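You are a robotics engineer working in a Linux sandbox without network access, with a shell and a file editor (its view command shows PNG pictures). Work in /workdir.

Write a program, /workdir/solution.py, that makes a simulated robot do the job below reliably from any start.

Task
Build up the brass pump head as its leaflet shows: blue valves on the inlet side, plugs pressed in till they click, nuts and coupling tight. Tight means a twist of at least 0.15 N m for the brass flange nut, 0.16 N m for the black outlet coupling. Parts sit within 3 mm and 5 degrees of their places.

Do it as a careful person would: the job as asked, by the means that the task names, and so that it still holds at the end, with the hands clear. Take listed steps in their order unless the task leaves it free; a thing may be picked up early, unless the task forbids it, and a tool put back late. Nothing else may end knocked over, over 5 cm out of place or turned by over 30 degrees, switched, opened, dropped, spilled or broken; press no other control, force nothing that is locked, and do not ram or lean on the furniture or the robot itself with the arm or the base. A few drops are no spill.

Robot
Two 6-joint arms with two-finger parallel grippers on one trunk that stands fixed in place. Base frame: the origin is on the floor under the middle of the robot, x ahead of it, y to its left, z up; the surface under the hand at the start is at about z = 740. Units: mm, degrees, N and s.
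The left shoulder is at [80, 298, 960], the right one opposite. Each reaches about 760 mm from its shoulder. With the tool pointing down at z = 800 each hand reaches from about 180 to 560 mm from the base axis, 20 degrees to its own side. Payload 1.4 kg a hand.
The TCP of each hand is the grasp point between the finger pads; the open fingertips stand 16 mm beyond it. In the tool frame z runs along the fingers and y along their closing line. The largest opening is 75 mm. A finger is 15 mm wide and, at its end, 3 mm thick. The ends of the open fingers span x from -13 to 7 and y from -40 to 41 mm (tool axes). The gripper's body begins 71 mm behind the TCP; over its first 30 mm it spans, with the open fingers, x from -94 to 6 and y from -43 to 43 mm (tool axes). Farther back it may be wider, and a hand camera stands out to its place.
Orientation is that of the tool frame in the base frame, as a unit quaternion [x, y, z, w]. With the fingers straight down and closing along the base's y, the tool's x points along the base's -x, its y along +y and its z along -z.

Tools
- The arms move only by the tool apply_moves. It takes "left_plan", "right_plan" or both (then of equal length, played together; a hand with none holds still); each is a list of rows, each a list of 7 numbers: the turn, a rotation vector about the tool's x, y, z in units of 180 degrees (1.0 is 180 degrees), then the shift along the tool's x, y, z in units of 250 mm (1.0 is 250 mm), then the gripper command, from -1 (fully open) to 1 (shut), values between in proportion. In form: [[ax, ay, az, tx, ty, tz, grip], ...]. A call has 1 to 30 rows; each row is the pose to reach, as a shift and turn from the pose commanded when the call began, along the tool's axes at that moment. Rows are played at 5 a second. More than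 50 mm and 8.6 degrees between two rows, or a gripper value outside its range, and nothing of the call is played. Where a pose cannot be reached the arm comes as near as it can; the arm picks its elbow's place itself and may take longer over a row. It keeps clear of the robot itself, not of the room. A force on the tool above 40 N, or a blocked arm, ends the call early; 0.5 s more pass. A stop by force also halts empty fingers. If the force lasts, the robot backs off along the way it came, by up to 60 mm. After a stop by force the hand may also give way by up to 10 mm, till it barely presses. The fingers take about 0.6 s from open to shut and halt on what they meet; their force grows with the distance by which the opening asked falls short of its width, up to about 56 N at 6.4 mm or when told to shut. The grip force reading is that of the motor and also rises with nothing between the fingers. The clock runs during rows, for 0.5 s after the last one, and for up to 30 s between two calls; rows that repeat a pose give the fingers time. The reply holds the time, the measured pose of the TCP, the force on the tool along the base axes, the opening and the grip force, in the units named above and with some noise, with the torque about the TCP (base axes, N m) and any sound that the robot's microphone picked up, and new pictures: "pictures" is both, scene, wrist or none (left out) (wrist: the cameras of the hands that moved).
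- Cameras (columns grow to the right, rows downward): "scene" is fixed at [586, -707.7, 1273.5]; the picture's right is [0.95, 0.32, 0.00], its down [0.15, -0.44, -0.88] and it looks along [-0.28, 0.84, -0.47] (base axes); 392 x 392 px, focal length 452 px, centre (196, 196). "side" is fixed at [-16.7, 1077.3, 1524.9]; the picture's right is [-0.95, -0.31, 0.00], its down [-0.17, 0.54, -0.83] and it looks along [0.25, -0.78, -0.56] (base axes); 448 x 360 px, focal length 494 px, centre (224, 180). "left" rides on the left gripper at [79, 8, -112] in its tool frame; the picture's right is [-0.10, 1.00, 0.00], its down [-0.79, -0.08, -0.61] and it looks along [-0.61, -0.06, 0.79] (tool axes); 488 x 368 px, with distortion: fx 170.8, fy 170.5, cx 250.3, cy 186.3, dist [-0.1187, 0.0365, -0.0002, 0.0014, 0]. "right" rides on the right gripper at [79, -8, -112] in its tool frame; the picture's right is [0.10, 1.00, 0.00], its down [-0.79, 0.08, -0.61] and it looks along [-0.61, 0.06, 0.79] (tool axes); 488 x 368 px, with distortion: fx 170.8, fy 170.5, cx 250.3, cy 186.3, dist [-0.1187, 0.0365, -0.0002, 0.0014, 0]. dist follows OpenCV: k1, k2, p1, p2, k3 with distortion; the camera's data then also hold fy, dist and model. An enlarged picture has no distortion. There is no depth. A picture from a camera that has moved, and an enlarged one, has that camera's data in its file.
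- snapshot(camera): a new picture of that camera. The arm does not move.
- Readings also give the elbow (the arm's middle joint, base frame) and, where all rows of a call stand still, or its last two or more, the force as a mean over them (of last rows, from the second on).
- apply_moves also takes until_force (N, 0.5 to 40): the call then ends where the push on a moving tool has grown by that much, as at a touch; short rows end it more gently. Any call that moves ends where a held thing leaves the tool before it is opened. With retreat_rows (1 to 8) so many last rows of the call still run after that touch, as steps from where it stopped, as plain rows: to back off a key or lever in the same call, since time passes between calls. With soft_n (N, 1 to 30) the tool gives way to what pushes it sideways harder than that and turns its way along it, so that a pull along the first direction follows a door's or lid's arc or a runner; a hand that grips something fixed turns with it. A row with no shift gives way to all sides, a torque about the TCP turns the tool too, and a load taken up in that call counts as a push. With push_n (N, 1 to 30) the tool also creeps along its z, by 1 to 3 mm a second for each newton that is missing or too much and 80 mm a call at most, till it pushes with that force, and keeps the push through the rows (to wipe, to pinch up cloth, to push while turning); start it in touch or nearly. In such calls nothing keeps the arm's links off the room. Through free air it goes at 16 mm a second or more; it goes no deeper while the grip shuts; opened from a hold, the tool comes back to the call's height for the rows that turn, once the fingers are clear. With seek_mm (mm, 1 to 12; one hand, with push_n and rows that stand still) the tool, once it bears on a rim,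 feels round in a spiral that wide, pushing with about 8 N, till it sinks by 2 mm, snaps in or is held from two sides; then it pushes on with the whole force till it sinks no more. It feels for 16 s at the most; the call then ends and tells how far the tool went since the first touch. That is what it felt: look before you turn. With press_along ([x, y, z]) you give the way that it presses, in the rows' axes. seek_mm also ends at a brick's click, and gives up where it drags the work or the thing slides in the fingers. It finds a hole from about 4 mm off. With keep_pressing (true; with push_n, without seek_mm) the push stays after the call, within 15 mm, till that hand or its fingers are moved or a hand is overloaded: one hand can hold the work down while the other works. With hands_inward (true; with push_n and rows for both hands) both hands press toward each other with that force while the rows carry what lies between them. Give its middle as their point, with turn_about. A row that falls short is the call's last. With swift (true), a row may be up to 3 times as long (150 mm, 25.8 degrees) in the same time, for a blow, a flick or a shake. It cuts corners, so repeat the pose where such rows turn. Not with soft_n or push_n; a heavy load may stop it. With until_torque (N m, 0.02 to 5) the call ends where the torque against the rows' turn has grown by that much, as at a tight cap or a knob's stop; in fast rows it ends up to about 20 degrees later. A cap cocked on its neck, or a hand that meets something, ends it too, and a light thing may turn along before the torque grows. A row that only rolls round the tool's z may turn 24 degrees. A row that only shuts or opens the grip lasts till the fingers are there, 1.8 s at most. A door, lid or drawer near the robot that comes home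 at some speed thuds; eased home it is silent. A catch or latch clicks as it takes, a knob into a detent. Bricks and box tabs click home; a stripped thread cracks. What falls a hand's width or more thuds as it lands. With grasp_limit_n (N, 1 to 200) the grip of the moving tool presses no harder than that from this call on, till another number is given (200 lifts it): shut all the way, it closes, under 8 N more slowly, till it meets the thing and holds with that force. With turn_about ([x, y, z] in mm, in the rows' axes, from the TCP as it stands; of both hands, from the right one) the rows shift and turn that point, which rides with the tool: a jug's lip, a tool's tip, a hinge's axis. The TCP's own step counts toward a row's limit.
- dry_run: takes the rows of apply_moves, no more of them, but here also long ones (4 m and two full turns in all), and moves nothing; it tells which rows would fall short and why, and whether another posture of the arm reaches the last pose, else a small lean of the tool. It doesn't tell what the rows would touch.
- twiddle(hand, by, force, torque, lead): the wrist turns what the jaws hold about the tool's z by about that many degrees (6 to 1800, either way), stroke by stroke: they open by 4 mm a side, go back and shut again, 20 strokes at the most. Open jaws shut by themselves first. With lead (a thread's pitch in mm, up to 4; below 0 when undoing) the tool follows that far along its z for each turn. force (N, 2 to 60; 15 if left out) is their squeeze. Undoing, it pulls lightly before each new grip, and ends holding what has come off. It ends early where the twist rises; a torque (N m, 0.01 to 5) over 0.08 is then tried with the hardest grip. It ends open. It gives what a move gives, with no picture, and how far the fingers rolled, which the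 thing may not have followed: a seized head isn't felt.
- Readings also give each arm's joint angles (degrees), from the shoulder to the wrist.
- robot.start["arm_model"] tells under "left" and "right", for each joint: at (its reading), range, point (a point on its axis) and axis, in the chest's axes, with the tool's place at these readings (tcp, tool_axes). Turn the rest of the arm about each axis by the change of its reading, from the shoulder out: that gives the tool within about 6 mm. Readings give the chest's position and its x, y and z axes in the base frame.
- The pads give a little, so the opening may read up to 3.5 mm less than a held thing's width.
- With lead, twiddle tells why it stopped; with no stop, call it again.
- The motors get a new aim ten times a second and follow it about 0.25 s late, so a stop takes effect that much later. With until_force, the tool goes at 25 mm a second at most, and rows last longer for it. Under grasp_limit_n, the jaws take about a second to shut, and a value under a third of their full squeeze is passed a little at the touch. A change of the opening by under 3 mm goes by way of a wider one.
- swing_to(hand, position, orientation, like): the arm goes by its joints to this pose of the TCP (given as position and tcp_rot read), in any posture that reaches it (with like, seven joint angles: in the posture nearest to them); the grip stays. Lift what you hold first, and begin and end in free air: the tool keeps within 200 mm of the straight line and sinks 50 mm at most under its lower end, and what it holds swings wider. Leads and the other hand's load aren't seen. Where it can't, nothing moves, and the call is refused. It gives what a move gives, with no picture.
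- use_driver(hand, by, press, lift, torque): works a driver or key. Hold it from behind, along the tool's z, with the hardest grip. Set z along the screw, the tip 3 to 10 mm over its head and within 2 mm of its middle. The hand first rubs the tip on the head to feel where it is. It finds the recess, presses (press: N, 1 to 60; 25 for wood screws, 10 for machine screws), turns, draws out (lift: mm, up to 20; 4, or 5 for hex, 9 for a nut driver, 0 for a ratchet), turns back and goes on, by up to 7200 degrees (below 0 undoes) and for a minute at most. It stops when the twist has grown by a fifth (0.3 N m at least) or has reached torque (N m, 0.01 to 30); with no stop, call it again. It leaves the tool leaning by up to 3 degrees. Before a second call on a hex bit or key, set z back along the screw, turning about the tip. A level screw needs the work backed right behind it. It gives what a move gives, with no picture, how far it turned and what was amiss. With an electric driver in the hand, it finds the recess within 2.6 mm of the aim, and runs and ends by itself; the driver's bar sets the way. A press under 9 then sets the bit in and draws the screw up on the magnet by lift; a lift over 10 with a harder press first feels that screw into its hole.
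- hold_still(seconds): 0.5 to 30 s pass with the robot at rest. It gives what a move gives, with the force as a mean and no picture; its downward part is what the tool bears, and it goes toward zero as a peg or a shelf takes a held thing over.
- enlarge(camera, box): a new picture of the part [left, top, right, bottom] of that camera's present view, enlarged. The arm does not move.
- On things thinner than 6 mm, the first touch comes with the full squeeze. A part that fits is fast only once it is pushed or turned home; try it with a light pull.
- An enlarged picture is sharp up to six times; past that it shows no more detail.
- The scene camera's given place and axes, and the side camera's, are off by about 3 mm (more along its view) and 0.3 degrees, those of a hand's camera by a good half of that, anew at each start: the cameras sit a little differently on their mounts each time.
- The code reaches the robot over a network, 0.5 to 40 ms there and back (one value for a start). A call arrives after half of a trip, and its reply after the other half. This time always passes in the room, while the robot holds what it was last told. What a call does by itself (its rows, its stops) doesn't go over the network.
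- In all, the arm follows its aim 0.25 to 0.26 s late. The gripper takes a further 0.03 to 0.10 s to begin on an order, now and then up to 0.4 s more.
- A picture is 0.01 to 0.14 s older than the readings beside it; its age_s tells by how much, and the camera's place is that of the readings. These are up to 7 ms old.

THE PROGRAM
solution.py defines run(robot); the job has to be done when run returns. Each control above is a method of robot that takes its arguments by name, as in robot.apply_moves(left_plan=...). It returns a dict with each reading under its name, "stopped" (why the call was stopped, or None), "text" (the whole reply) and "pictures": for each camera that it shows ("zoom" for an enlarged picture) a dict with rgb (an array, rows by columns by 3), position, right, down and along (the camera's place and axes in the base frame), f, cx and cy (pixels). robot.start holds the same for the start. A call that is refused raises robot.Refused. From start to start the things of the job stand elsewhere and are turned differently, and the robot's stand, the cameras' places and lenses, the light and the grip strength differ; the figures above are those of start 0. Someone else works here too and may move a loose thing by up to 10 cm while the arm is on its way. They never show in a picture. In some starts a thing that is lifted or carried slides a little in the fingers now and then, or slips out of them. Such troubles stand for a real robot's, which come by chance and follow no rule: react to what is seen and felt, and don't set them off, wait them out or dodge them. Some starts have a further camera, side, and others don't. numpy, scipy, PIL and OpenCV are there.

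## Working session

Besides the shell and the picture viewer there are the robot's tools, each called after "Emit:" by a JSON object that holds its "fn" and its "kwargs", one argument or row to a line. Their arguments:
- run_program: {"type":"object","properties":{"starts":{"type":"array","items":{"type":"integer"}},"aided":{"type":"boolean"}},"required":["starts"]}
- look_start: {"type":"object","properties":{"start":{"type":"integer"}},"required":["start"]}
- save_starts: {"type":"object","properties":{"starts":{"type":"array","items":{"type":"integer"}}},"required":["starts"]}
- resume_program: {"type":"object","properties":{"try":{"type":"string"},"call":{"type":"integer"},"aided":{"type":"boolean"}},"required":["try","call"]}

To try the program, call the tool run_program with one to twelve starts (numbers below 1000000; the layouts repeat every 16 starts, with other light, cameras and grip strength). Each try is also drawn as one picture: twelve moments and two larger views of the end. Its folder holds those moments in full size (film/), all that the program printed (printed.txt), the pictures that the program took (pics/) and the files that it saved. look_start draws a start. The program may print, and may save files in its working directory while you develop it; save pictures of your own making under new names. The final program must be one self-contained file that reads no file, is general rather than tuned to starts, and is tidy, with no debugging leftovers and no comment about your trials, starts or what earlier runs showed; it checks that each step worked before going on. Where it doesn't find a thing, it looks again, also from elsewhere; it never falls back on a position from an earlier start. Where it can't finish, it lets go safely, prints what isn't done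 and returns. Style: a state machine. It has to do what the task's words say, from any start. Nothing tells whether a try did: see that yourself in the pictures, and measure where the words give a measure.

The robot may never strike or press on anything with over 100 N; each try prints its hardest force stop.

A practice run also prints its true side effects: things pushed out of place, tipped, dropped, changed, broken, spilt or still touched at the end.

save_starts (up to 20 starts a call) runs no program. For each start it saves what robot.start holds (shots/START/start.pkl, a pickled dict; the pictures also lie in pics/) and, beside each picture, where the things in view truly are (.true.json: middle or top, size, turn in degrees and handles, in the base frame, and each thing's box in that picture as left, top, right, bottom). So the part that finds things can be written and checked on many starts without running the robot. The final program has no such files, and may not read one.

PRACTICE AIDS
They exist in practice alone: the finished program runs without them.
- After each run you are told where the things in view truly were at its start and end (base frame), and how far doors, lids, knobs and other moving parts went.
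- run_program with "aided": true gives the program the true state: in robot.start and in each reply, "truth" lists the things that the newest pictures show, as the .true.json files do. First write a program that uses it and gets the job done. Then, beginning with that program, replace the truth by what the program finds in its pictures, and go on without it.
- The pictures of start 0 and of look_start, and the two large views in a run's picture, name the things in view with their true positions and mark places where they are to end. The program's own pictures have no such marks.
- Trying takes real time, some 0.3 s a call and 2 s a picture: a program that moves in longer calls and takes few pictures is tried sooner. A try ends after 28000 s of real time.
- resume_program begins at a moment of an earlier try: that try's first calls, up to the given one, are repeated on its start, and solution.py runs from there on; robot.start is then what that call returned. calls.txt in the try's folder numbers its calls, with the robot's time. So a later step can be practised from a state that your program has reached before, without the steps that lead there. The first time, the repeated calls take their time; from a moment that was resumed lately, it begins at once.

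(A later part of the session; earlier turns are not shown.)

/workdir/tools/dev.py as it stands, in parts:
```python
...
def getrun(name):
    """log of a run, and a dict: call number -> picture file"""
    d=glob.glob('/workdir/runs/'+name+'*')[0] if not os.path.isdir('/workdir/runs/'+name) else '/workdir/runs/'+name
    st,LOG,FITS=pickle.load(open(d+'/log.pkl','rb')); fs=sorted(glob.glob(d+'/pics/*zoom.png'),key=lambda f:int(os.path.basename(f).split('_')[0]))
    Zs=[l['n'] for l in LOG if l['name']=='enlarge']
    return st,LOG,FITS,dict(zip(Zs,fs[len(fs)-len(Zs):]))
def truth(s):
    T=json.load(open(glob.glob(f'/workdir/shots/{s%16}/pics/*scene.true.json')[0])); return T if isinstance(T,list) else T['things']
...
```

```bash
cd /workdir && cat tools/build.py tools/hook.py tools/dev.py tools/show.py tools/covtest.py exp/x5.py; ls runs
```

```text
"""python3 tools/build.py [final] [exp/foo.py] [RUN:CALL to resume from a snapshot]  -> solution.py   (final strips note()/peek() statements)"""
import sys,glob,pickle,zlib,base64,ast
args=sys.argv[1:]; final='final' in args
files=sorted(glob.glob('/workdir/src/[a-z]_*.py'))+[a for a in args if a.endswith('.py')]
text='\n\n\n'.join(open(f).read().strip('\n') for f in files)+'\n'
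if final:
    drop=set()
    for n in ast.walk(ast.parse(text)):
        if isinstance(n,ast.Expr) and isinstance(n.value,ast.Call) and getattr(n.value.func,'id','') in('note','peek'): drop|=set(range(n.lineno,n.end_lineno+1))
    text=''.join(l for k,l in enumerate(text.splitlines(True),1) if k not in drop)
else:
    res='None'
    for a in args:
        if ':' in a:
            r,c=a.split(':'); st,S=pickle.load(open(glob.glob(f'/workdir/runs/{r}*')[0]+'/snaps.pkl','rb'))
            res='pickle.loads(zlib.decompress(base64.b64decode(%r)))'%base64.b64encode(zlib.compress(pickle.dumps(dict(S[int(c)],start=st))))
    text+='\n\n'+open('/workdir/tools/hook.py').read()+'RESUME='+res+'\n'
open('/workdir/solution.py','w').write(text); compile(text,'solution.py','exec'); print('built',args,text.count('\n'))
# ---- development hook (not in the final program)
import pickle, time, traceback, base64, zlib
np.set_printoptions(precision=2, suppress=True, linewidth=200)
LOG=[]; FITS=[]; NOTES=[]; SNAPS={}; STATE=dict(t=0)
def note(*a):
    NOTES.append(f"[{len(LOG)} {STATE['t']:.0f}s] "+' '.join(f'{x:.2f}' if isinstance(x,(float,np.floating)) else ' '.join(str(x).split()).replace('[ ','[').replace(' ]',']') if isinstance(x,np.ndarray) else str(x) for x in a))
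def twdeg(t): return np.r_[t[:3],np.degrees(t[3:])]
def peek(robot,c,r=45,cam='scene'):
    lens=robot.start['pictures'].get(cam); b=lens and picture_box(lens,camera_pose(lens).inv@ball(c,r))
    return b and robot.enlarge(camera=cam,box=b)['pictures']['zoom']
class Rec:
    def __init__(s, robot):
        s.r=robot; s.start=robot.start; s.Refused=robot.Refused
        if RESUME:
            pics={c:dict(p,rgb=np.zeros(p['rgb'],np.uint8)) for c,p in RESUME['start']['pictures'].items()}
            s.start={**RESUME['start'],**{k:v for k,v in robot.start.items() if k!='arm_model'},'pictures':pics}
    def __getattr__(s, name):
        def f(**kw):
            t0=time.time()
            try: rep=getattr(s.r,name)(**kw)
            except s.Refused as e: note('   >> refused',name,e); raise
            d={k:v for k,v in rep.items() if k!='pictures'}; STATE['t']=rep.get('t',STATE['t'])
            d['pictures']={c:{a:b for a,b in p.items() if a!='rgb'} for c,p in rep.get('pictures',{}).items()}
            LOG.append(dict(n=len(LOG)+1,name=name,kw=kw,rep=d,dt=time.time()-t0))
            extra=[l for l in rep['text'].split('\n') if not l.startswith(('t:','left_','right_','chest','left joints allow','right joints allow'))]
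            if extra and name not in('enlarge','snapshot','dry_run'): note('   >>',name,' | '.join(extra))
            return rep
        return f
_View_init=View.__init__
def _vi(s,*a,**k): _View_init(s,*a,**k); s.n=len(LOG); LOG[-1]['cam']=(s.pose.p,s.pose.R,s.doubt)
View.__init__=_vi
_fit_edges=fit_edges
def fit_edges(view,shape,start,prior,covariance,*a,**k):
    f=_fit_edges(view,shape,start,prior,covariance,*a,**k)
    name=next((n for n,v in globals().items() if v is shape),'HEAD')
    old=[i for i in range(max(0,len(FITS)-8),len(FITS)) if FITS[i]['n']==view.n and FITS[i]['name']==name]
    if old and FITS[old[0]]['support']>=f.support: return f
    if old: FITS.pop(old[0])
    FITS.append(dict(n=view.n,name=name,pix=visible_edges(view,shape,f.pose)[1].astype(np.float32),support=f.support,count=f.count,pose=(f.pose.p,f.pose.R),prior=(prior.p,prior.R),cov=covariance,cam=(view.pose.p,view.pose.R),hidden=cv2.imencode('.png',view.hidden)[1]))
    return f
def _wrap(owner,name,after):
    old=getattr(owner,name) if owner else globals()[name]
    def new(*a,**k): r=old(*a,**k); after(r,*a); return r
    setattr(owner,name,new) if owner else globals().__setitem__(name,new)
_wrap(None,'identify',lambda p,v,pt,h,ks:note('  identify',p.kind.name,p.score,p.middle.round(1),'tilt',round(p.pose.tilt/DEG),'heading',round(p.heading/DEG)) if STATE.get('state')!='survey' or p.score<.66 and p.score>.5 or p.pose.tilt>.03 else 0)
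_wrap(None,'plan_pick',lambda p,*a:note('  plan',*((p.arm.side,p.cost,np.degrees(p.arm.calibration.joints(p.tool)).round(),'lean',round(180-p.tool.tilt/DEG)) if p else (None,))))
_learn=Arm.learn
def _l(s,v,f,pl):
    t=s.tool; _learn(s,v,f,pl)
    if norm(s.tool.p-t.p)>1.2 and STATE.get('state')!='survey' or f.support<.6: note('  sight',f.support,f.count,s.tool.p-t.p)
Arm.learn=_l
def _snap(j):
    b=j.bench
    SNAPS[len(LOG)]=dict(head=(b.head.p,b.head.R),parts=[(KINDS.index(p.kind),p.pose.p,p.pose.R,p.score) for p in b.parts],clear=np.packbits(b.clear),steps=[(KINDS.index(k),p) for k,p in j.steps],arm=j.arms.index(j.arm),
        arms=[dict(q=a.q,aim=a.aim,opening=a.opening,width=a.width,state=a.calibration.state.copy(),cov=a.calibration.covariance.copy(),seen=a.calibration.seen_at) for a in j.arms],state=STATE['state'])
def _restore(j):
    S=RESUME; b=j.bench=Bench(Pose(*S['head'])); b.parts=[Part(KINDS[k],Pose(p,R),s) for k,p,R,s in S['parts']]
    b.clear=np.unpackbits(S['clear']).reshape(b.clear.shape)>0; b.chart(); left=[(KINDS[k],p) for k,p in S['steps']]
    for st in j.steps:
        if st not in left: b.build_in(*st)
    j.steps=left; j.arm=j.arms[S['arm']]
    for a,d in zip(j.arms,S['arms']):
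        a.q,a.aim,a.opening,a.width=d['q'],d['aim'],d['opening'],d['width']; c=a.calibration; c.state,c.covariance,c.seen_at=d['state'],d['cov'],d['seen']
    return State[S['state'].upper()]
def _state(name):
    old=getattr(Job,name)
    def new(j):
        if name=='find_head' and RESUME: return _restore(j)
        STATE['state']=name; STATE['job']=j
        if name in('choose','screw','check'): _snap(j)
        note(name.upper(),*((j.kind.name,j.steps[0][1]) if name=='choose' and j.steps else ()))
        try: r=old(j)
        except (Mishap,j.robot.Refused) as e: note('MISHAP',e); raise
        if name=='survey': note('  parts',[sum(p.kind is k for p in j.bench.parts) for k in KINDS],j.bench.head.p)
        return r
    setattr(Job,name,new)
for _s in State: _state(_s.name.lower())
_run=run
def run(robot):
    robot=Rec(robot); t0=time.time(); c0=time.process_time()
    try: _run(robot)
    except BaseException: print(traceback.format_exc()[-1200:]); note(traceback.format_exc())
    finally:
        st={k:v for k,v in robot.start.items() if k!='pictures'}; st['pictures']={c:dict(p,rgb=np.shape(p['rgb'])) for c,p in robot.start['pictures'].items()}
        pickle.dump((st,LOG,FITS),open('log.pkl','wb')); pickle.dump((st,SNAPS),open('snaps.pkl','wb')); open('notes.txt','w').write('\n'.join(NOTES)+'\n')
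        print(f"calls {len(LOG)} sim {STATE['t']:.0f} real {time.time()-t0:.0f} cpu {time.process_time()-c0:.0f}")
import sys,glob,os,time
sys.path.insert(0,'/workdir/tools')
from io_ import *
for _f in sorted(glob.glob('/workdir/src/[a-y]_*.py')): exec(compile(open(_f).read(),_f,'exec'))
def draw(view,items,im=None,scale=1):
    im=view.rgb.astype(np.uint8).copy() if im is None else im
    if scale!=1: im=cv2.resize(im,None,fx=scale,fy=scale,interpolation=cv2.INTER_CUBIC)
    for shape,pose,col in items:
        pts,pix,n,s=visible_edges(view,shape,pose)
        for p,nn in zip(pix,n):
            t=np.array([nn[1],-nn[0]])*.7
            a=((p-t+.5)*scale-.5)*16;b=((p+t+.5)*scale-.5)*16
            cv2.line(im,(int(a[0]),int(a[1])),(int(b[0]),int(b[1])),col,1,cv2.LINE_AA,4)
    return im
def label(im,t,y=12):
    cv2.putText(im,t,(2,y),0,.42,(0,0,0),3);cv2.putText(im,t,(2,y),0,.42,(255,255,0),1); return im
PAL=np.array([[0,110,0],[70,110,160],[220,170,0],[255,0,0],[0,0,255],[0,0,0],[200,200,200],[150,70,30],[0,0,0]],np.float32)
def stuffim(view):
    s=view.stuff.copy(); s[...,STEEL]-=s[...,BLACK]*.7
    im=np.clip(s@PAL,0,255); im[view.hidden>0]=im[view.hidden>0]*.5+[60,0,60]; return im.astype(np.uint8)
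def twdeg(t): return np.r_[t[:3],np.degrees(t[3:])]
def oldrun(d):
    """pictures of exp runs matched with their log entries"""
    st,LOG=pickle.load(open(d+'/log.pkl','rb')); fs=sorted(glob.glob(d+'/pics/*zoom.png')); out=[]; last=st; hist=[]
    for l in LOG:
        if 'left_position' in l['rep']: last=l['rep']; hist.append(l)
        if l['name']=='enlarge': out.append(dict(file=fs[len(out)],cam=l['kw']['camera'],rep=last,move=hist[-1] if hist else None))
    return st,out
def getrun(name):
    """log of a run, and a dict: call number -> picture file"""
    d=glob.glob('/workdir/runs/'+name+'*')[0] if not os.path.isdir('/workdir/runs/'+name) else '/workdir/runs/'+name
    st,LOG,FITS=pickle.load(open(d+'/log.pkl','rb')); fs=sorted(glob.glob(d+'/pics/*zoom.png'),key=lambda f:int(os.path.basename(f).split('_')[0]))
    Zs=[l['n'] for l in LOG if l['name']=='enlarge']
    return st,LOG,FITS,dict(zip(Zs,fs[len(fs)-len(Zs):]))
def truth(s):
    T=json.load(open(glob.glob(f'/workdir/shots/{s%16}/pics/*scene.true.json')[0])); return T if isinstance(T,list) else T['things']
def note(*a): pass
"""./py tools/show.py RUN first last [cols] [size] [cam]: enlarged pictures of a run with their fits"""
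from dev import *
d=glob.glob('runs/'+sys.argv[1]+'*')[0]; a,b=int(sys.argv[2]),int(sys.argv[3]); cols=int(sys.argv[4]) if len(sys.argv)>4 else 5; size=int(sys.argv[5]) if len(sys.argv)>5 else 320
only=sys.argv[6].split(',') if len(sys.argv)>6 else None
st,LOG,FITS=pickle.load(open(d+'/log.pkl','rb')); fs=sorted(glob.glob(d+'/pics/*zoom.png'),key=lambda f:int(os.path.basename(f).split('_')[0])); ims=[]
Zs=[l for l in LOG if l['name']=='enlarge']
for l,f in zip(Zs,fs[len(fs)-len(Zs):]):
    F=[x for x in FITS if x['n']==l['n']]
    if not a<=l['n']<=b or (only and l['kw']['camera'] not in only and not any(x['name'] in only for x in F) and str(l['n']) not in only): continue
    im=np.array(Image.open(f).convert('RGB')); k=size/max(im.shape[:2]); im=cv2.resize(((im/255.)**.75*255).astype(np.uint8),None,fx=k,fy=k,interpolation=cv2.INTER_AREA if k<1 else cv2.INTER_CUBIC)
    F=sorted(F,key=lambda x:-x['support'])[:3]
    for x,c in list(zip(F,[(0,255,255),(255,0,255),(255,128,0)]))[::-1]:
        for p in x['pix']:
            u=((p+.5)*k-.5).round().astype(int)
            if 0<=u[0]<im.shape[1] and 0<=u[1]<im.shape[0]: im[u[1],u[0]]=c
    ims.append(label(im,f"{l['n']} "+' '.join(f"{x['name'][:5]} {x['support']:.2f}" for x in F)))
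tile(ims,'view/a.png',cols)
from dev import *
import types
from multiprocessing import Pool
def one(r):
    st,LOG,FITS,F=getrun(r); out=[]; s=int(r.split('start')[1])
    for t in [t for t in truth(s) if 'cover' in t['name']]:
        c=np.array(t['centre']); V=[]
        for l in LOG:
            if l['name']=='enlarge' and l['kw']['camera'] in('left','right') and 'cam' in l and (l['n']<66 or (r,l['n']) in(('015_start27',210),('015_start19',170),('015_start19',178),('015_start23',151),('015_start22',177))):
                p=l['rep']['pictures']['zoom']; P=Pose(*l['cam'][:2]); x=P.inv@(Pose(c)@spin(Z,(t['yaw']+90)*DEG)@COVER.corners); sz=np.array(Image.open(F[l['n']]).size); u=x[:,:2]/x[:,2:]*p['f']+[p['cx'],p['cy']]
                if (u>0).all() and (u<sz).all() and (x[:,2]>0).all(): V.append((-norm(np.ptp(u,axis=0)),l['n'],tuple((P.p/15).round())))
        seen=set(); line=f"{s%16} {t['centre'][0]:.0f} z{t['centre'][2]-740:.0f} t{t['tilt']}: "
        for _,n,key in sorted(V):
            if key in seen or len(seen)>=4: continue
            seen.add(key); l=LOG[n-1]; v=View(dict(l['rep']['pictures']['zoom'],rgb=np.array(Image.open(F[n]).convert('RGB'))),Pose(*l['cam'][:2]))
            m=Pose((79,8 if l['kw']['camera']=='left' else -8,-112),turn(rotvec(np.array([[-.1,1,0],[-.79,-.08,-.61],[-.61,-.06,.79]] if l['kw']['camera']=='left' else [[.1,1,0],[-.79,.08,-.61],[-.61,.06,.79]]).T)))
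            for g in gripper_pieces(75 if n<66 else 43): v.hide(m.inv@g,2.)
            p=identify(v,c+np.r_[np.random.randn(2)*4,0],(t['yaw']+90+np.random.randn()*2)*DEG,[COVERS]); d=p.middle-c
            line+=f"[{n} {p.score:.2f} {d[0]:.0f},{d[1]:.0f},{d[2]:.1f} t{p.pose.tilt/DEG:.0f}] "
        out.append(line)
    return '\n'.join(out)
if __name__=='__main__':
    for x in Pool(2).imap(one,[f'012_start{s}' for s in(16,17,24,25,28,30)]+[f'015_start{s}' for s in(18,19,22,23,27)]): print(x)
RNG=np.random.default_rng(1)
def _init(j,robot,_old=Job.__init__):
    _old(j,robot)
    j.steps=[(BLUE_VALVES,PORTS[1]),(PLUGS,PORTS[1]),(COVERS,(-ROW_X,0)),(NUTS,STUDS[0]),(JETTERS,OUTLET),(COUPLINGS,OUTLET)]
    global RNG; RNG=np.random.default_rng(int(abs(robot.start['left_position'][0])*10))
Job.__init__=_init
def where(j):
    p=j.arm.tool@j.held; rim=j.seat.shifted((j.kind.rim-j.kind.seat)*Z)
    return np.r_[p.p-rim.p,np.degrees(p.up[:2]),STUD_Y*wrap(p.yaw-rim.yaw,math.pi)*(j.kind is COVERS)]
def wiggle(arm,point,force,most):
    J=arm.chain.jacobian(arm.q,point)[:3][:,[SHOULDER,PITCH,SIDE]]; base=arm.bearing_down(arm.q,point,force); n=27
    d=ring(n*1)[np.arange(n)*3%n]*np.linspace(.15,1,n)[:,None]*most
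    dq=np.linalg.solve(J,d.T).T; A=np.tile(base,(n,1)); A[:,[PITCH,SIDE]]+=dq[:,1:]
    A[:,[PITCH,SIDE]]+=FRICTION[[PITCH,SIDE]]*np.clip(2*unit(np.gradient(dq[:,1:],axis=0)),-1,1)
    arm.play(np.r_[A,[base]*2])
def _insert(j):
    arm,kind=j.arm,j.kind; rim=j.seat.shifted((kind.rim-kind.seat)*Z); N=7
    for k in range(N+8):
        if k:
            off=np.r_[RNG.normal(size=2)*1.2*(k<N),0]; part=arm.tool@j.held
            yaw=part.yaw-wrap(part.yaw-j.seat.yaw,math.pi)*(kind is COVERS)
            arm.glide(arm.tool.shifted((kind.rim+16-j.height)*Z),.3)
            arm.glide(Pose(rim.p+off+4*Z)@spin(Z,yaw)@j.held.inv,.15,rest=1); j.watch_work()
            if k>=N or kind is COVERS and k%2: trim(arm,j.held,rim,STUD_Y*(kind is COVERS),.7)
        pred=landing_error(arm,j.held,rim,STUD_Y*(kind is COVERS))[0]
        sink(arm,j.held.p,j.height-kind.rim+11); j.watch_work(); w=where(j)
        view=arm.tool@arm.mount.p-rim.p
        note('TRY',kind.name.replace(' ','_'),'pred',pred,'at',w,'lead',np.degrees(arm.aim-arm.q),'F',arm.force,'eye',view.round())
        if w[2]>-3.3:
            wiggle(arm,j.held.p,2,6); w=where(j); note('WIG',w,'F',arm.force)
        if w[2]>-3.3 and kind is not PLUGS:
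            try: arm.play([arm.eased]); arm.play([arm.aim]*2,push_n=5,seek_mm=7,press_along=(arm.tool.R.T@-Z).tolist())
            except Mishap as e: note(e)
            note('SEEK',where(j),'F',arm.force); arm.aim=arm.q+BALANCE; arm.anchor(); j.watch_work(); w=where(j); note(' after',w)
        if k>=N-1 and w[2]<-3.3: break
    if kind is PLUGS: return State.PRESS
    arm.glide(arm.tool.shifted((kind.entered-2-j.height)*Z),.1,rest=1); note('IN',where(j),arm.force)
    return State.RELEASE
Job.insert=_insert
def heading(tool): return math.atan2(-tool.R[0,1],tool.R[1,1])
def _screw(j):
    kind,place=j.steps[0]; arm,lean,first,last=plan_strokes(j.bench,j.arms,kind,place); j.use(arm); wide=kind.widest+16
    note('strokes',arm.side,np.degrees([lean,first,last]))
    at=lambda h:Pose(j.seat.p*(X+Y)+(j.last.p[2]+1.5)*Z)@upright_grip(kind,h,lean+0*h)
    start=lambda:first-(first-j.last.yaw-10*DEG)%(60*DEG)+10*DEG if kind is NUTS else first
    arm.opening=wide; j.go_to(at(start()).shifted(30*Z)); j.last=j.see_seated(kind.seat,kind.entered+4,j.last.yaw); arm.glide(at(start()),.15,rest=1); total=0
    def back():
        arm.grip(wide); h0=first+wrap(heading(arm.tool)-first+100*DEG)-100*DEG
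        arm.follow(arm.calibration.joints(at(np.linspace(h0,start(),20))),1.0)
        z=j.last.p[2]-MAT_Z; j.last=j.see_seated(z-4,z+2,j.last.yaw)
    for k in range(24):
        arm.grip(0,10); h0=first+wrap(heading(arm.tool)-first); t0=arm.tool; w0=arm.width
        ang=h0-last
        stop=stroke(arm,j.last.p+7*Z,ang,ang/(2*math.pi)*2,until_torque=.12)
        done=wrap(h0-heading(arm.tool)-100*DEG)+100*DEG; total+=done
        note('STROKE',k,stop,np.degrees([ang,done,total]),'start err',t0.p-at(h0).p,'dz',arm.tool.p[2]-t0.p[2],'w',w0,arm.width,'F',arm.force,'T',arm.torque,'lead',np.degrees(arm.aim-arm.q),arm.heard)
        j.last=Pose(j.last.p)@spin(Z,j.last.yaw-done); back()
        if k==0: peek(j.robot,j.last.p,40)
        if stop and done<30*DEG: break
    peek(j.robot,j.last.p,40)
    arm.grip(0); t0=arm.tool; pv=j.last.p; arm.heard=''
    for a in list(np.arange(1,9))+list(np.arange(10,24,2))+list(np.arange(25,90,6)):
        q=arm.calibration.joints(Pose(pv)@spin(Z,-a*DEG)@Pose(-pv)@t0)
        arm.play([q+BALANCE]*2); note('TIGHT',a,np.degrees(wrap(heading(t0)-heading(arm.tool))),'w',arm.width,'F',arm.force,'T',arm.torque,'lead',np.degrees(arm.aim-arm.q),arm.heard)
        if 'crack' in arm.heard or abs(arm.torque[2])>1.8: break
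    arm.play(np.linspace(arm.aim,arm.q+BALANCE,3)); arm.grip(wide); j.rise(40); j.last=j.see_seated(kind.seat-2,kind.entered,j.last.yaw); peek(j.robot,j.last.p,40)
    j.bench.build_in(*j.steps.pop(0)); arm.heard=''
    return State.CHOOSE
Job.screw=_screw
def _recover(j):
    j.mishaps+=1
    if j.held is not None: j.held=None; j.steps.pop(0)
    j.arm.grip(max(j.arm.width+10,j.arm.opening) if j.arm.width<60 else 75); j.rise(30)
    return State.CHOOSE if j.mishaps<4 else State.FINISH
Job.recover=_recover
002_start0
003_start2
004_start2
005_start2
006_start0
006_start1
006_start10
006_start12
006_start14
006_start3
006_start7
006_start8
007_start2
008_start2
008_start4
009_start2
010_start2
011_start2
012_start16
012_start17
012_start24
012_start25
012_start28
012_start30
013_start28
014_start19
014_start22
014_start27
015_start18
015_start19
015_start22
015_start23
015_start27
016_start28
```

View /workdir/start0/pics/000_scene.png

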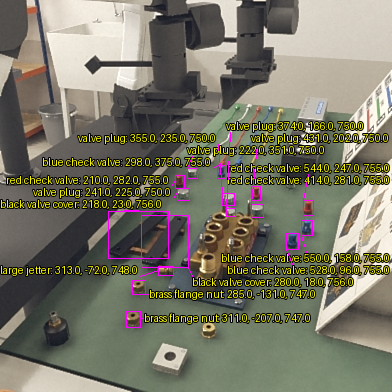

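```bash
cd /workdir && grep -E "STROKE|TIGHT|strokes|seated|SCREW" runs/015_start27/notes.txt | cut -c1-230 | head -70
```

```text
[127 194s]   seated 0.77 45 [-0.18 -0.2 0.23] 1.06 -0.00
[205 321s]   seated 0.67 114 [0.09 0.13 0.61] -14.54 0.00
[272 430s]   seated 0.28 153 [-0.82 0.19 -4.53] 179.60 -0.35
[332 523s]   seated 0.59 174 [-0.22 0.1 7.78] -30.76 0.55
[332 523s] SCREW
[332 523s] strokes right [10. 111.36 -68.64]
[334 527s]   seated 0.71 187 [-0.01 -0.04 7.85] -31.24 -0.48
[338 538s] STROKE 0 False [176.93 175.09 175.09] start err [0.53 -1.51 3.01] dz -2.14 w 18.60 18.60 F [-6.5 -3.1 0.] T [-0.02 -0.02 0.09] lead [-0.11 1.28 -0.48 1.29 -0.26 2.3] 
[343 550s]   seated 0.75 191 [0.11 0.12 6.96] 172.46 18.78
[347 560s] STROKE 1 False [182.02 181.31 356.4] start err [0.47 -2.23 2.6] dz -1.61 w 18.30 18.50 F [-6.3 -3.4 0.2] T [-0.03 -0.02 0.04] lead [-0.09 1.36 -0.5 0.97 -0.18 1.16] 
[352 570s]   seated 0.61 186 [0.11 0.1 6.31] -7.09 1.77
[355 578s] STROKE 2 False [139.82 137.96 494.36] start err [-1.89 -2.34 2.79] dz -1.63 w 18.50 18.50 F [-7. -4.6 0.1] T [-0.04 -0.01 0.07] lead [-0.15 1.36 -0.54 1.01 -0.03 2.22] 
[359 586s]   seated 0.73 182 [0.05 0.05 6.15] -127.09 17.95
[362 597s] STROKE 3 False [183.33 182.85 677.21] start err [0.14 -1.59 2.95] dz -1.92 w 18.30 18.50 F [-4.3 -3.5 -0.5] T [-0.05 -0.07 0.03] lead [-0.18 1.45 -0.72 1.1 -0.53 0.83] 
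[367 607s]   seated 0.59 188 [0. -0.01 5.65] 52.38 2.33
[370 616s] STROKE 4 False [138.93 137.22 814.43] start err [-1.35 -0.95 2.55] dz -1.32 w 18.50 18.50 F [-2.3 -0.7 1.2] T [-0.05 0.04 0.06] lead [-0.09 1.14 -0.08 0.65 0.34 2.14] 
[374 624s]   seated 0.73 189 [0.05 -0.01 5.24] -67.85 16.99
[377 633s] STROKE 5 False [183.67 181.82 996.25] start err [0.22 -1.93 1.85] dz -1.06 w 18.50 18.50 F [-8.8 -4.3 -0.8] T [-0.06 -0.01 0.06] lead [-0.19 1.49 -0.59 1.03 -0.37 2.17] 
[382 643s]   seated 0.59 184 [0.08 0.09 4.31] 112.82 2.48
[385 651s] STROKE 6 False [139.08 137.86 1134.11] start err [-1.25 -0.63 2.45] dz -1.16 w 18.50 18.50 F [-8.4 -3.3 1.1] T [-0.08 0.02 0.08] lead [-0.07 1.56 -0.81 1.13 -0. 1.72] 
[389 660s]   seated 0.73 190 [0.07 0.02 4.18] -7.96 17.09
[392 669s] STROKE 7 False [183.89 181.97 1316.08] start err [0.33 -1.82 2.63] dz -1.68 w 18.30 18.50 F [-8.8 -4.9 0.3] T [-0.05 -0.02 0.07] lead [-0.15 1.39 -0.56 1.13 -0.58 2.33] 
[397 679s]   seated 0.60 183 [0.07 0.09 3.26] 172.88 2.81
[400 688s] STROKE 8 False [138.36 136.6 1452.68] start err [-0.83 -2.28 2.91] dz -1.53 w 18.50 18.50 F [-7.9 -3.9 0.2] T [-0.06 0.03 0.05] lead [-0.1 1.63 -0.99 1.57 -0.25 2.15] 
[404 696s]   seated 0.72 189 [-0.02 0.06 3.01] 53.03 16.75
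[407 707s] STROKE 9 False [184.65 183.97 1636.66] start err [1.96 -4.12 2.39] dz -1.51 w 18.50 18.50 F [-10. -4.8 0.] T [-0.06 -0.09 0.07] lead [-0.03 1.33 -0.41 0.75 -0.55 1.23] 
[411 715s]   seated 0.60 186 [0.05 -0.03 2.41] -127.04 3.91
[414 723s] STROKE 10 False [137.73 135.97 1772.63] start err [-1.8 -3.12 -0.01] dz -1.70 w 20.50 18.50 F [-4.9 -2.7 0.7] T [-0.03 -0.01 0.09] lead [-0.01 1.34 -0.55 1.2 0.31 2.31] 
[418 731s]   seated 0.72 187 [-0.01 -0.02 2.09] 111.72 14.73
[421 741s] STROKE 11 False [185.7 184.12 1956.74] start err [0. -1.67 1.78] dz -0.73 w 18.50 18.50 F [-6.4 -3.5 0.4] T [-0.07 -0.01 0.09] lead [-0.21 1.49 -0.51 1.02 -0.61 1.88] 
[425 749s]   seated 0.57 184 [0.04 0.02 1.28] -68.06 4.33
[428 757s] STROKE 12 False [136.09 134.27 2091.02] start err [-1.41 -1.99 0.32] dz -2.09 w 20.50 18.60 F [-9. -3.9 0.6] T [-0.03 0. 0.11] lead [-0.07 1.48 -0.88 1.37 0.13 2.28] 
[432 765s]   seated 0.73 184 [-0.05 0.02 0.97] 172.44 14.77
[435 776s] STROKE 13 False [186.49 185.52 2276.54] start err [0.58 -2.62 2.77] dz -1.72 w 18.30 18.50 F [-4.3 -2.7 1.1] T [-0.03 -0.05 0.14] lead [-0.1 1.59 -0.91 1.36 -0.56 1.42] 
[439 782s]   seated 0.59 185 [0.04 0.06 0.23] -6.92 6.17
[443 791s] STROKE 14 True [135.69 104. 2380.54] start err [-0.78 -0.33 2.24] dz -3.57 w 20.20 0.00 F [0.5 -0.5 -0.6] T [0.02 0. 0.06] lead [-0.14 -0.22 -0.04 -0.04 0.08 0.61] 
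[447 798s]   seated 0.59 174 [0.05 -0.01 0.32] -83.65 27.26
[451 804s] STROKE 15 True [157.78 56.86 2437.39] start err [-0.61 -2.59 0.57] dz -1.61 w 19.80 4.40 F [-2.8 -1.7 -1.2] T [0.06 -0.04 0.05] lead [0.01 -0.15 -0.13 -0.4 -0.1 1.1] 
[455 809s]   seated 0.68 181 [-0.08 0.02 0.21] -139.83 0.68
[459 817s] STROKE 16 True [187.97 90.56 2527.95] start err [0.06 -1.34 2.28] dz -3.05 w 20.70 0.00 F [1.9 0.1 -0.2] T [0.01 0.01 0.06] lead [-0.03 -0.2 -0.08 -0.68 -0.29 1.] 
[463 822s]   seated 0.59 175 [0.1 0.03 0.34] 155.67 26.06
[466 833s] STROKE 17 False [158.36 156.45 2684.41] start err [-1.21 -1. -1.56] dz -2.55 w 19.50 21.20 F [-9.3 -5.1 -0.5] T [0.05 0. 0.11] lead [-0.09 1.16 -0.36 0.88 -0.47 2.39] 
[471 843s]   seated 0.56 181 [0.03 0.11 0.1] 6.96 7.74
[474 854s] STROKE 18 False [147.5 146.82 2831.22] start err [1.56 0.23 5.25] dz -0.02 w 0.00 0.00 F [-8.6 -5.2 0.4] T [-0.08 -0.09 0.06] lead [0.27 1.84 -1.01 1.09 -0.95 1.71] 
[478 863s]   seated 0.69 182 [-0.14 0.08 0.08] -145.58 -5.72
[482 870s] STROKE 19 True [188.75 97.36 2928.58] start err [-0.2 -1.03 2.19] dz -2.53 w 21.10 0.00 F [5.4 2.3 1.3] T [-0.02 0.05 0.] lead [-0.04 -0.17 -0.1 -0.12 0.01 0.6] 
[486 875s]   seated 0.60 182 [0. 0.03 0.21] 95.30 -21.77
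[489 884s] STROKE 20 False [146.22 145.29 3073.88] start err [-1.47 -1.36 -0.28] dz -4.83 w 20.50 21.10 F [-8.9 -5.3 0.1] T [0.09 0. 0.13] lead [-0.06 1.17 -0.89 1.27 -0.92 1.4] 
[493 892s]   seated 0.61 175 [0.05 -0.01 0.3] -25.38 24.62
[497 900s] STROKE 21 True [158.2 82.79 3156.67] start err [-0.22 -3.49 2.2] dz -3.83 w 18.90 0.00 F [-5.5 -2.8 -1.2] T [0. -0.05 0.02] lead [-0.03 -0.18 -0.11 -0.12 0.01 0.2] 
[501 906s]   seated 0.68 184 [0.14 0.05 0.14] -86.70 21.47
[505 914s] STROKE 22 True [160.43 64.02 3220.68] start err [-0.3 -1.78 2.93] dz -3.36 w 18.30 0.00 F [3.5 0.1 0.9] T [-0.01 0.04 0.05] lead [0. -0.2 -0.03 -0.63 -0. 0.9] 
[509 918s]   seated 0.72 185 [-0.08 -0.03 0.38] -145.73 4.99
[513 926s] STROKE 23 True [177.73 97.49 3318.17] start err [0.53 -2.55 1.52] dz -2.50 w 20.30 0.00 F [-0.3 -0.7 -0.3] T [-0.01 -0.06 0.04] lead [0.04 -0.19 -0.06 -0.16 0.02 0.69] 
[517 931s]   seated 0.60 182 [-0. 0.01 0.19] 95.21 -21.57
[521 934s] TIGHT 1 -0.11 w 20.00 F [-3.3 -2.5 -0.7] T [0.02 -0.06 0.2] lead [-0.04 -0.21 -0.03 -0.21 0.1 0.91] 
[522 935s] TIGHT 2 -0.02 w 20.00 F [0.2 -1.3 0.5] T [-0.01 0.01 0.34] lead [0.01 -0.24 0.06 -0.39 0.23 1.89] 
[523 936s] TIGHT 3 0.81 w 20.00 F [0. -0.9 0.7] T [-0.01 0.07 0.32] lead [0.08 -0.26 0.09 -0.43 0.24 2.18] 
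[524 937s] TIGHT 4 1.61 w 20.20 F [0.5 -1. 0.] T [0. 0.06 0.36] lead [0.01 -0.27 0.12 -0.47 0.24 2.27] 
[525 938s] TIGHT 5 2.33 w 20.20 F [2.4 0.1 -0.4] T [0. 0.05 0.4] lead [0.08 -0.28 0.15 -0.52 0.35 2.65] 
[526 939s] TIGHT 6 2.82 w 20.20 F [2.8 0. 0.5] T [0.03 0.07 0.45] lead [0.06 -0.29 0.18 -0.56 0.37 3.14] 
[527 940s] TIGHT 7 3.32 w 20.30 F [3.4 0.1 -0.5] T [0. 0.06 0.58] lead [0.05 -0.27 0.13 -0.59 0.38 3.63] 
[528 941s] TIGHT 8 4.37 w 20.40 F [5.7 1.3 0.6] T [0.02 0.03 0.59] lead [0.01 -0.32 0.23 -0.63 0.41 3.51] 
[529 942s] TIGHT 10 6.51 w 20.50 F [6.2 1.4 0.8] T [0. 0.04 0.54] lead [-0.04 -0.28 0.21 -0.51 0.36 3.27] 
[530 942s] TIGHT 12 8.37 w 20.50 F [4.8 1.6 0.] T [0. 0.03 0.47] lead [-0.02 -0.32 0.28 -0.54 0.4 3.44] 
[531 943s] TIGHT 14 10.53 w 20.50 F [5.6 1.9 -0.5] T [0.03 0.08 0.44] lead [-0.01 -0.35 0.33 -0.49 0.38 3.3] 
[532 944s] TIGHT 16 12.95 w 20.50 F [6.9 2.9 1.3] T [-0.04 0.05 0.41] lead [-0.09 -0.41 0.36 -0.33 0.22 2.77] 
[533 945s] TIGHT 18 14.80 w 20.50 F [8.8 4.1 2.4] T [-0.03 0.07 0.42] lead [-0.08 -0.41 0.34 -0.24 0.22 2.92] 
[534 946s] TIGHT 20 16.75 w 20.50 F [3.4 1.9 0.] T [0.01 0.04 0.4] lead [-0.08 -0.4 0.33 -0.19 0.28 2.97] 
[535 947s] TIGHT 22 18.72 w 20.50 F [-1.8 -1.6 -0.4] T [0. 0.12 0.45] lead [-0.14 -0.42 0.36 -0.16 0.18 2.92] 
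```

```bash
cd /workdir && cat > /tmp/tt.py <<'E'
from dev import *
import collections
st,LOG,FITS,F=getrun('015_start27')
print(LOG[100]['name'],LOG[100]['rep']['text'])
print([k for k in LOG[100]['rep']])
for s in range(16):
    print(s,[(t['name'][:12],[round(x) for x in t['centre']],t['tilt']) for t in truth(s) if t.get('tilt',0)>1 or 'cover' in t['name']])
E
./py /tmp/tt.py; cat runs/01[3-6]*/notes.txt | grep '>>' | sed 's/^\[[^]]*\]//' | sed -E 's/-?[0-9.]+/N/g' | cut -c1-330 | sort | uniq -c | sort -rn | head -40
```

```text
enlarge 2.34 times; it has an f, cx and cy of its own
['stopped', 'text', '2.34 times; it has an f, cx and cy of its own', 'pictures']
0 [('black valve ', [218, 23, 756], 0), ('black valve ', [280, 18, 756], 0), ('large jetter', [313, -72, 748], 90)]
1 [('black valve ', [288, 3, 752], 36), ('black valve ', [374, 16, 756], 0)]
2 [('black valve ', [220, -32, 756], 0), ('black valve ', [280, -32, 756], 0)]
3 [('black valve ', [220, -82, 756], 0), ('black valve ', [286, -72, 756], 0)]
4 [('black valve ', [220, 18, 756], 0), ('black valve ', [288, 16, 756], 0)]
5 [('black valve ', [218, -38, 756], 0), ('black valve ', [287, -27, 756], 0)]
6 [('black valve ', [269, -36, 756], 0), ('black valve ', [331, -34, 756], 0)]
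7 [('black valve ', [380, -72, 756], 0), ('black valve ', [430, -82, 756], 0)]
8 [('black valve ', [426, -44, 756], 0), ('black valve ', [470, 1, 756], 0)]
9 [('black valve ', [205, -82, 752], 5), ('black valve ', [296, 18, 756], 0)]
10 [('black valve ', [291, 13, 753], 24), ('black valve ', [390, -1, 756], 0)]
11 [('black valve ', [320, -32, 756], 0), ('black valve ', [378, -56, 756], 0)]
12 [('black valve ', [173, 49, 744], 0), ('black valve ', [286, 55, 756], 0)]
13 [('black valve ', [202, -111, 756], 0), ('black valve ', [285, -141, 756], 0)]
14 [('black valve ', [189, 28, 751], 31), ('black valve ', [279, 14, 756], 0)]
15 [('black valve ', [192, -155, 754], 6), ('black valve ', [282, -142, 756], 0)]
    121     >> apply_moves the right tool went since the first touch: [N, N, N]
     72     >> apply_moves stopped in row N (right hand): the held thing left the tool; the commanded pose is now the measured one
     15     >> apply_moves the right tool went since the first touch: [N, N, N] | stopped in row N (right hand): it sank and bears again, or is held from two sides; the commanded pose is now the measured one
      7     >> apply_moves the left tool went since the first touch: [N, N, N]
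      4     >> apply_moves stopped in row N (right hand): the torque grew by the amount asked; the commanded pose is now the measured one
      3     >> apply_moves the left tool went since the first touch: [N, N, N] | stopped in row N (left hand): it sank and bears again, or is held from two sides; the commanded pose is now the measured one
      2     >> apply_moves heard: snap
```

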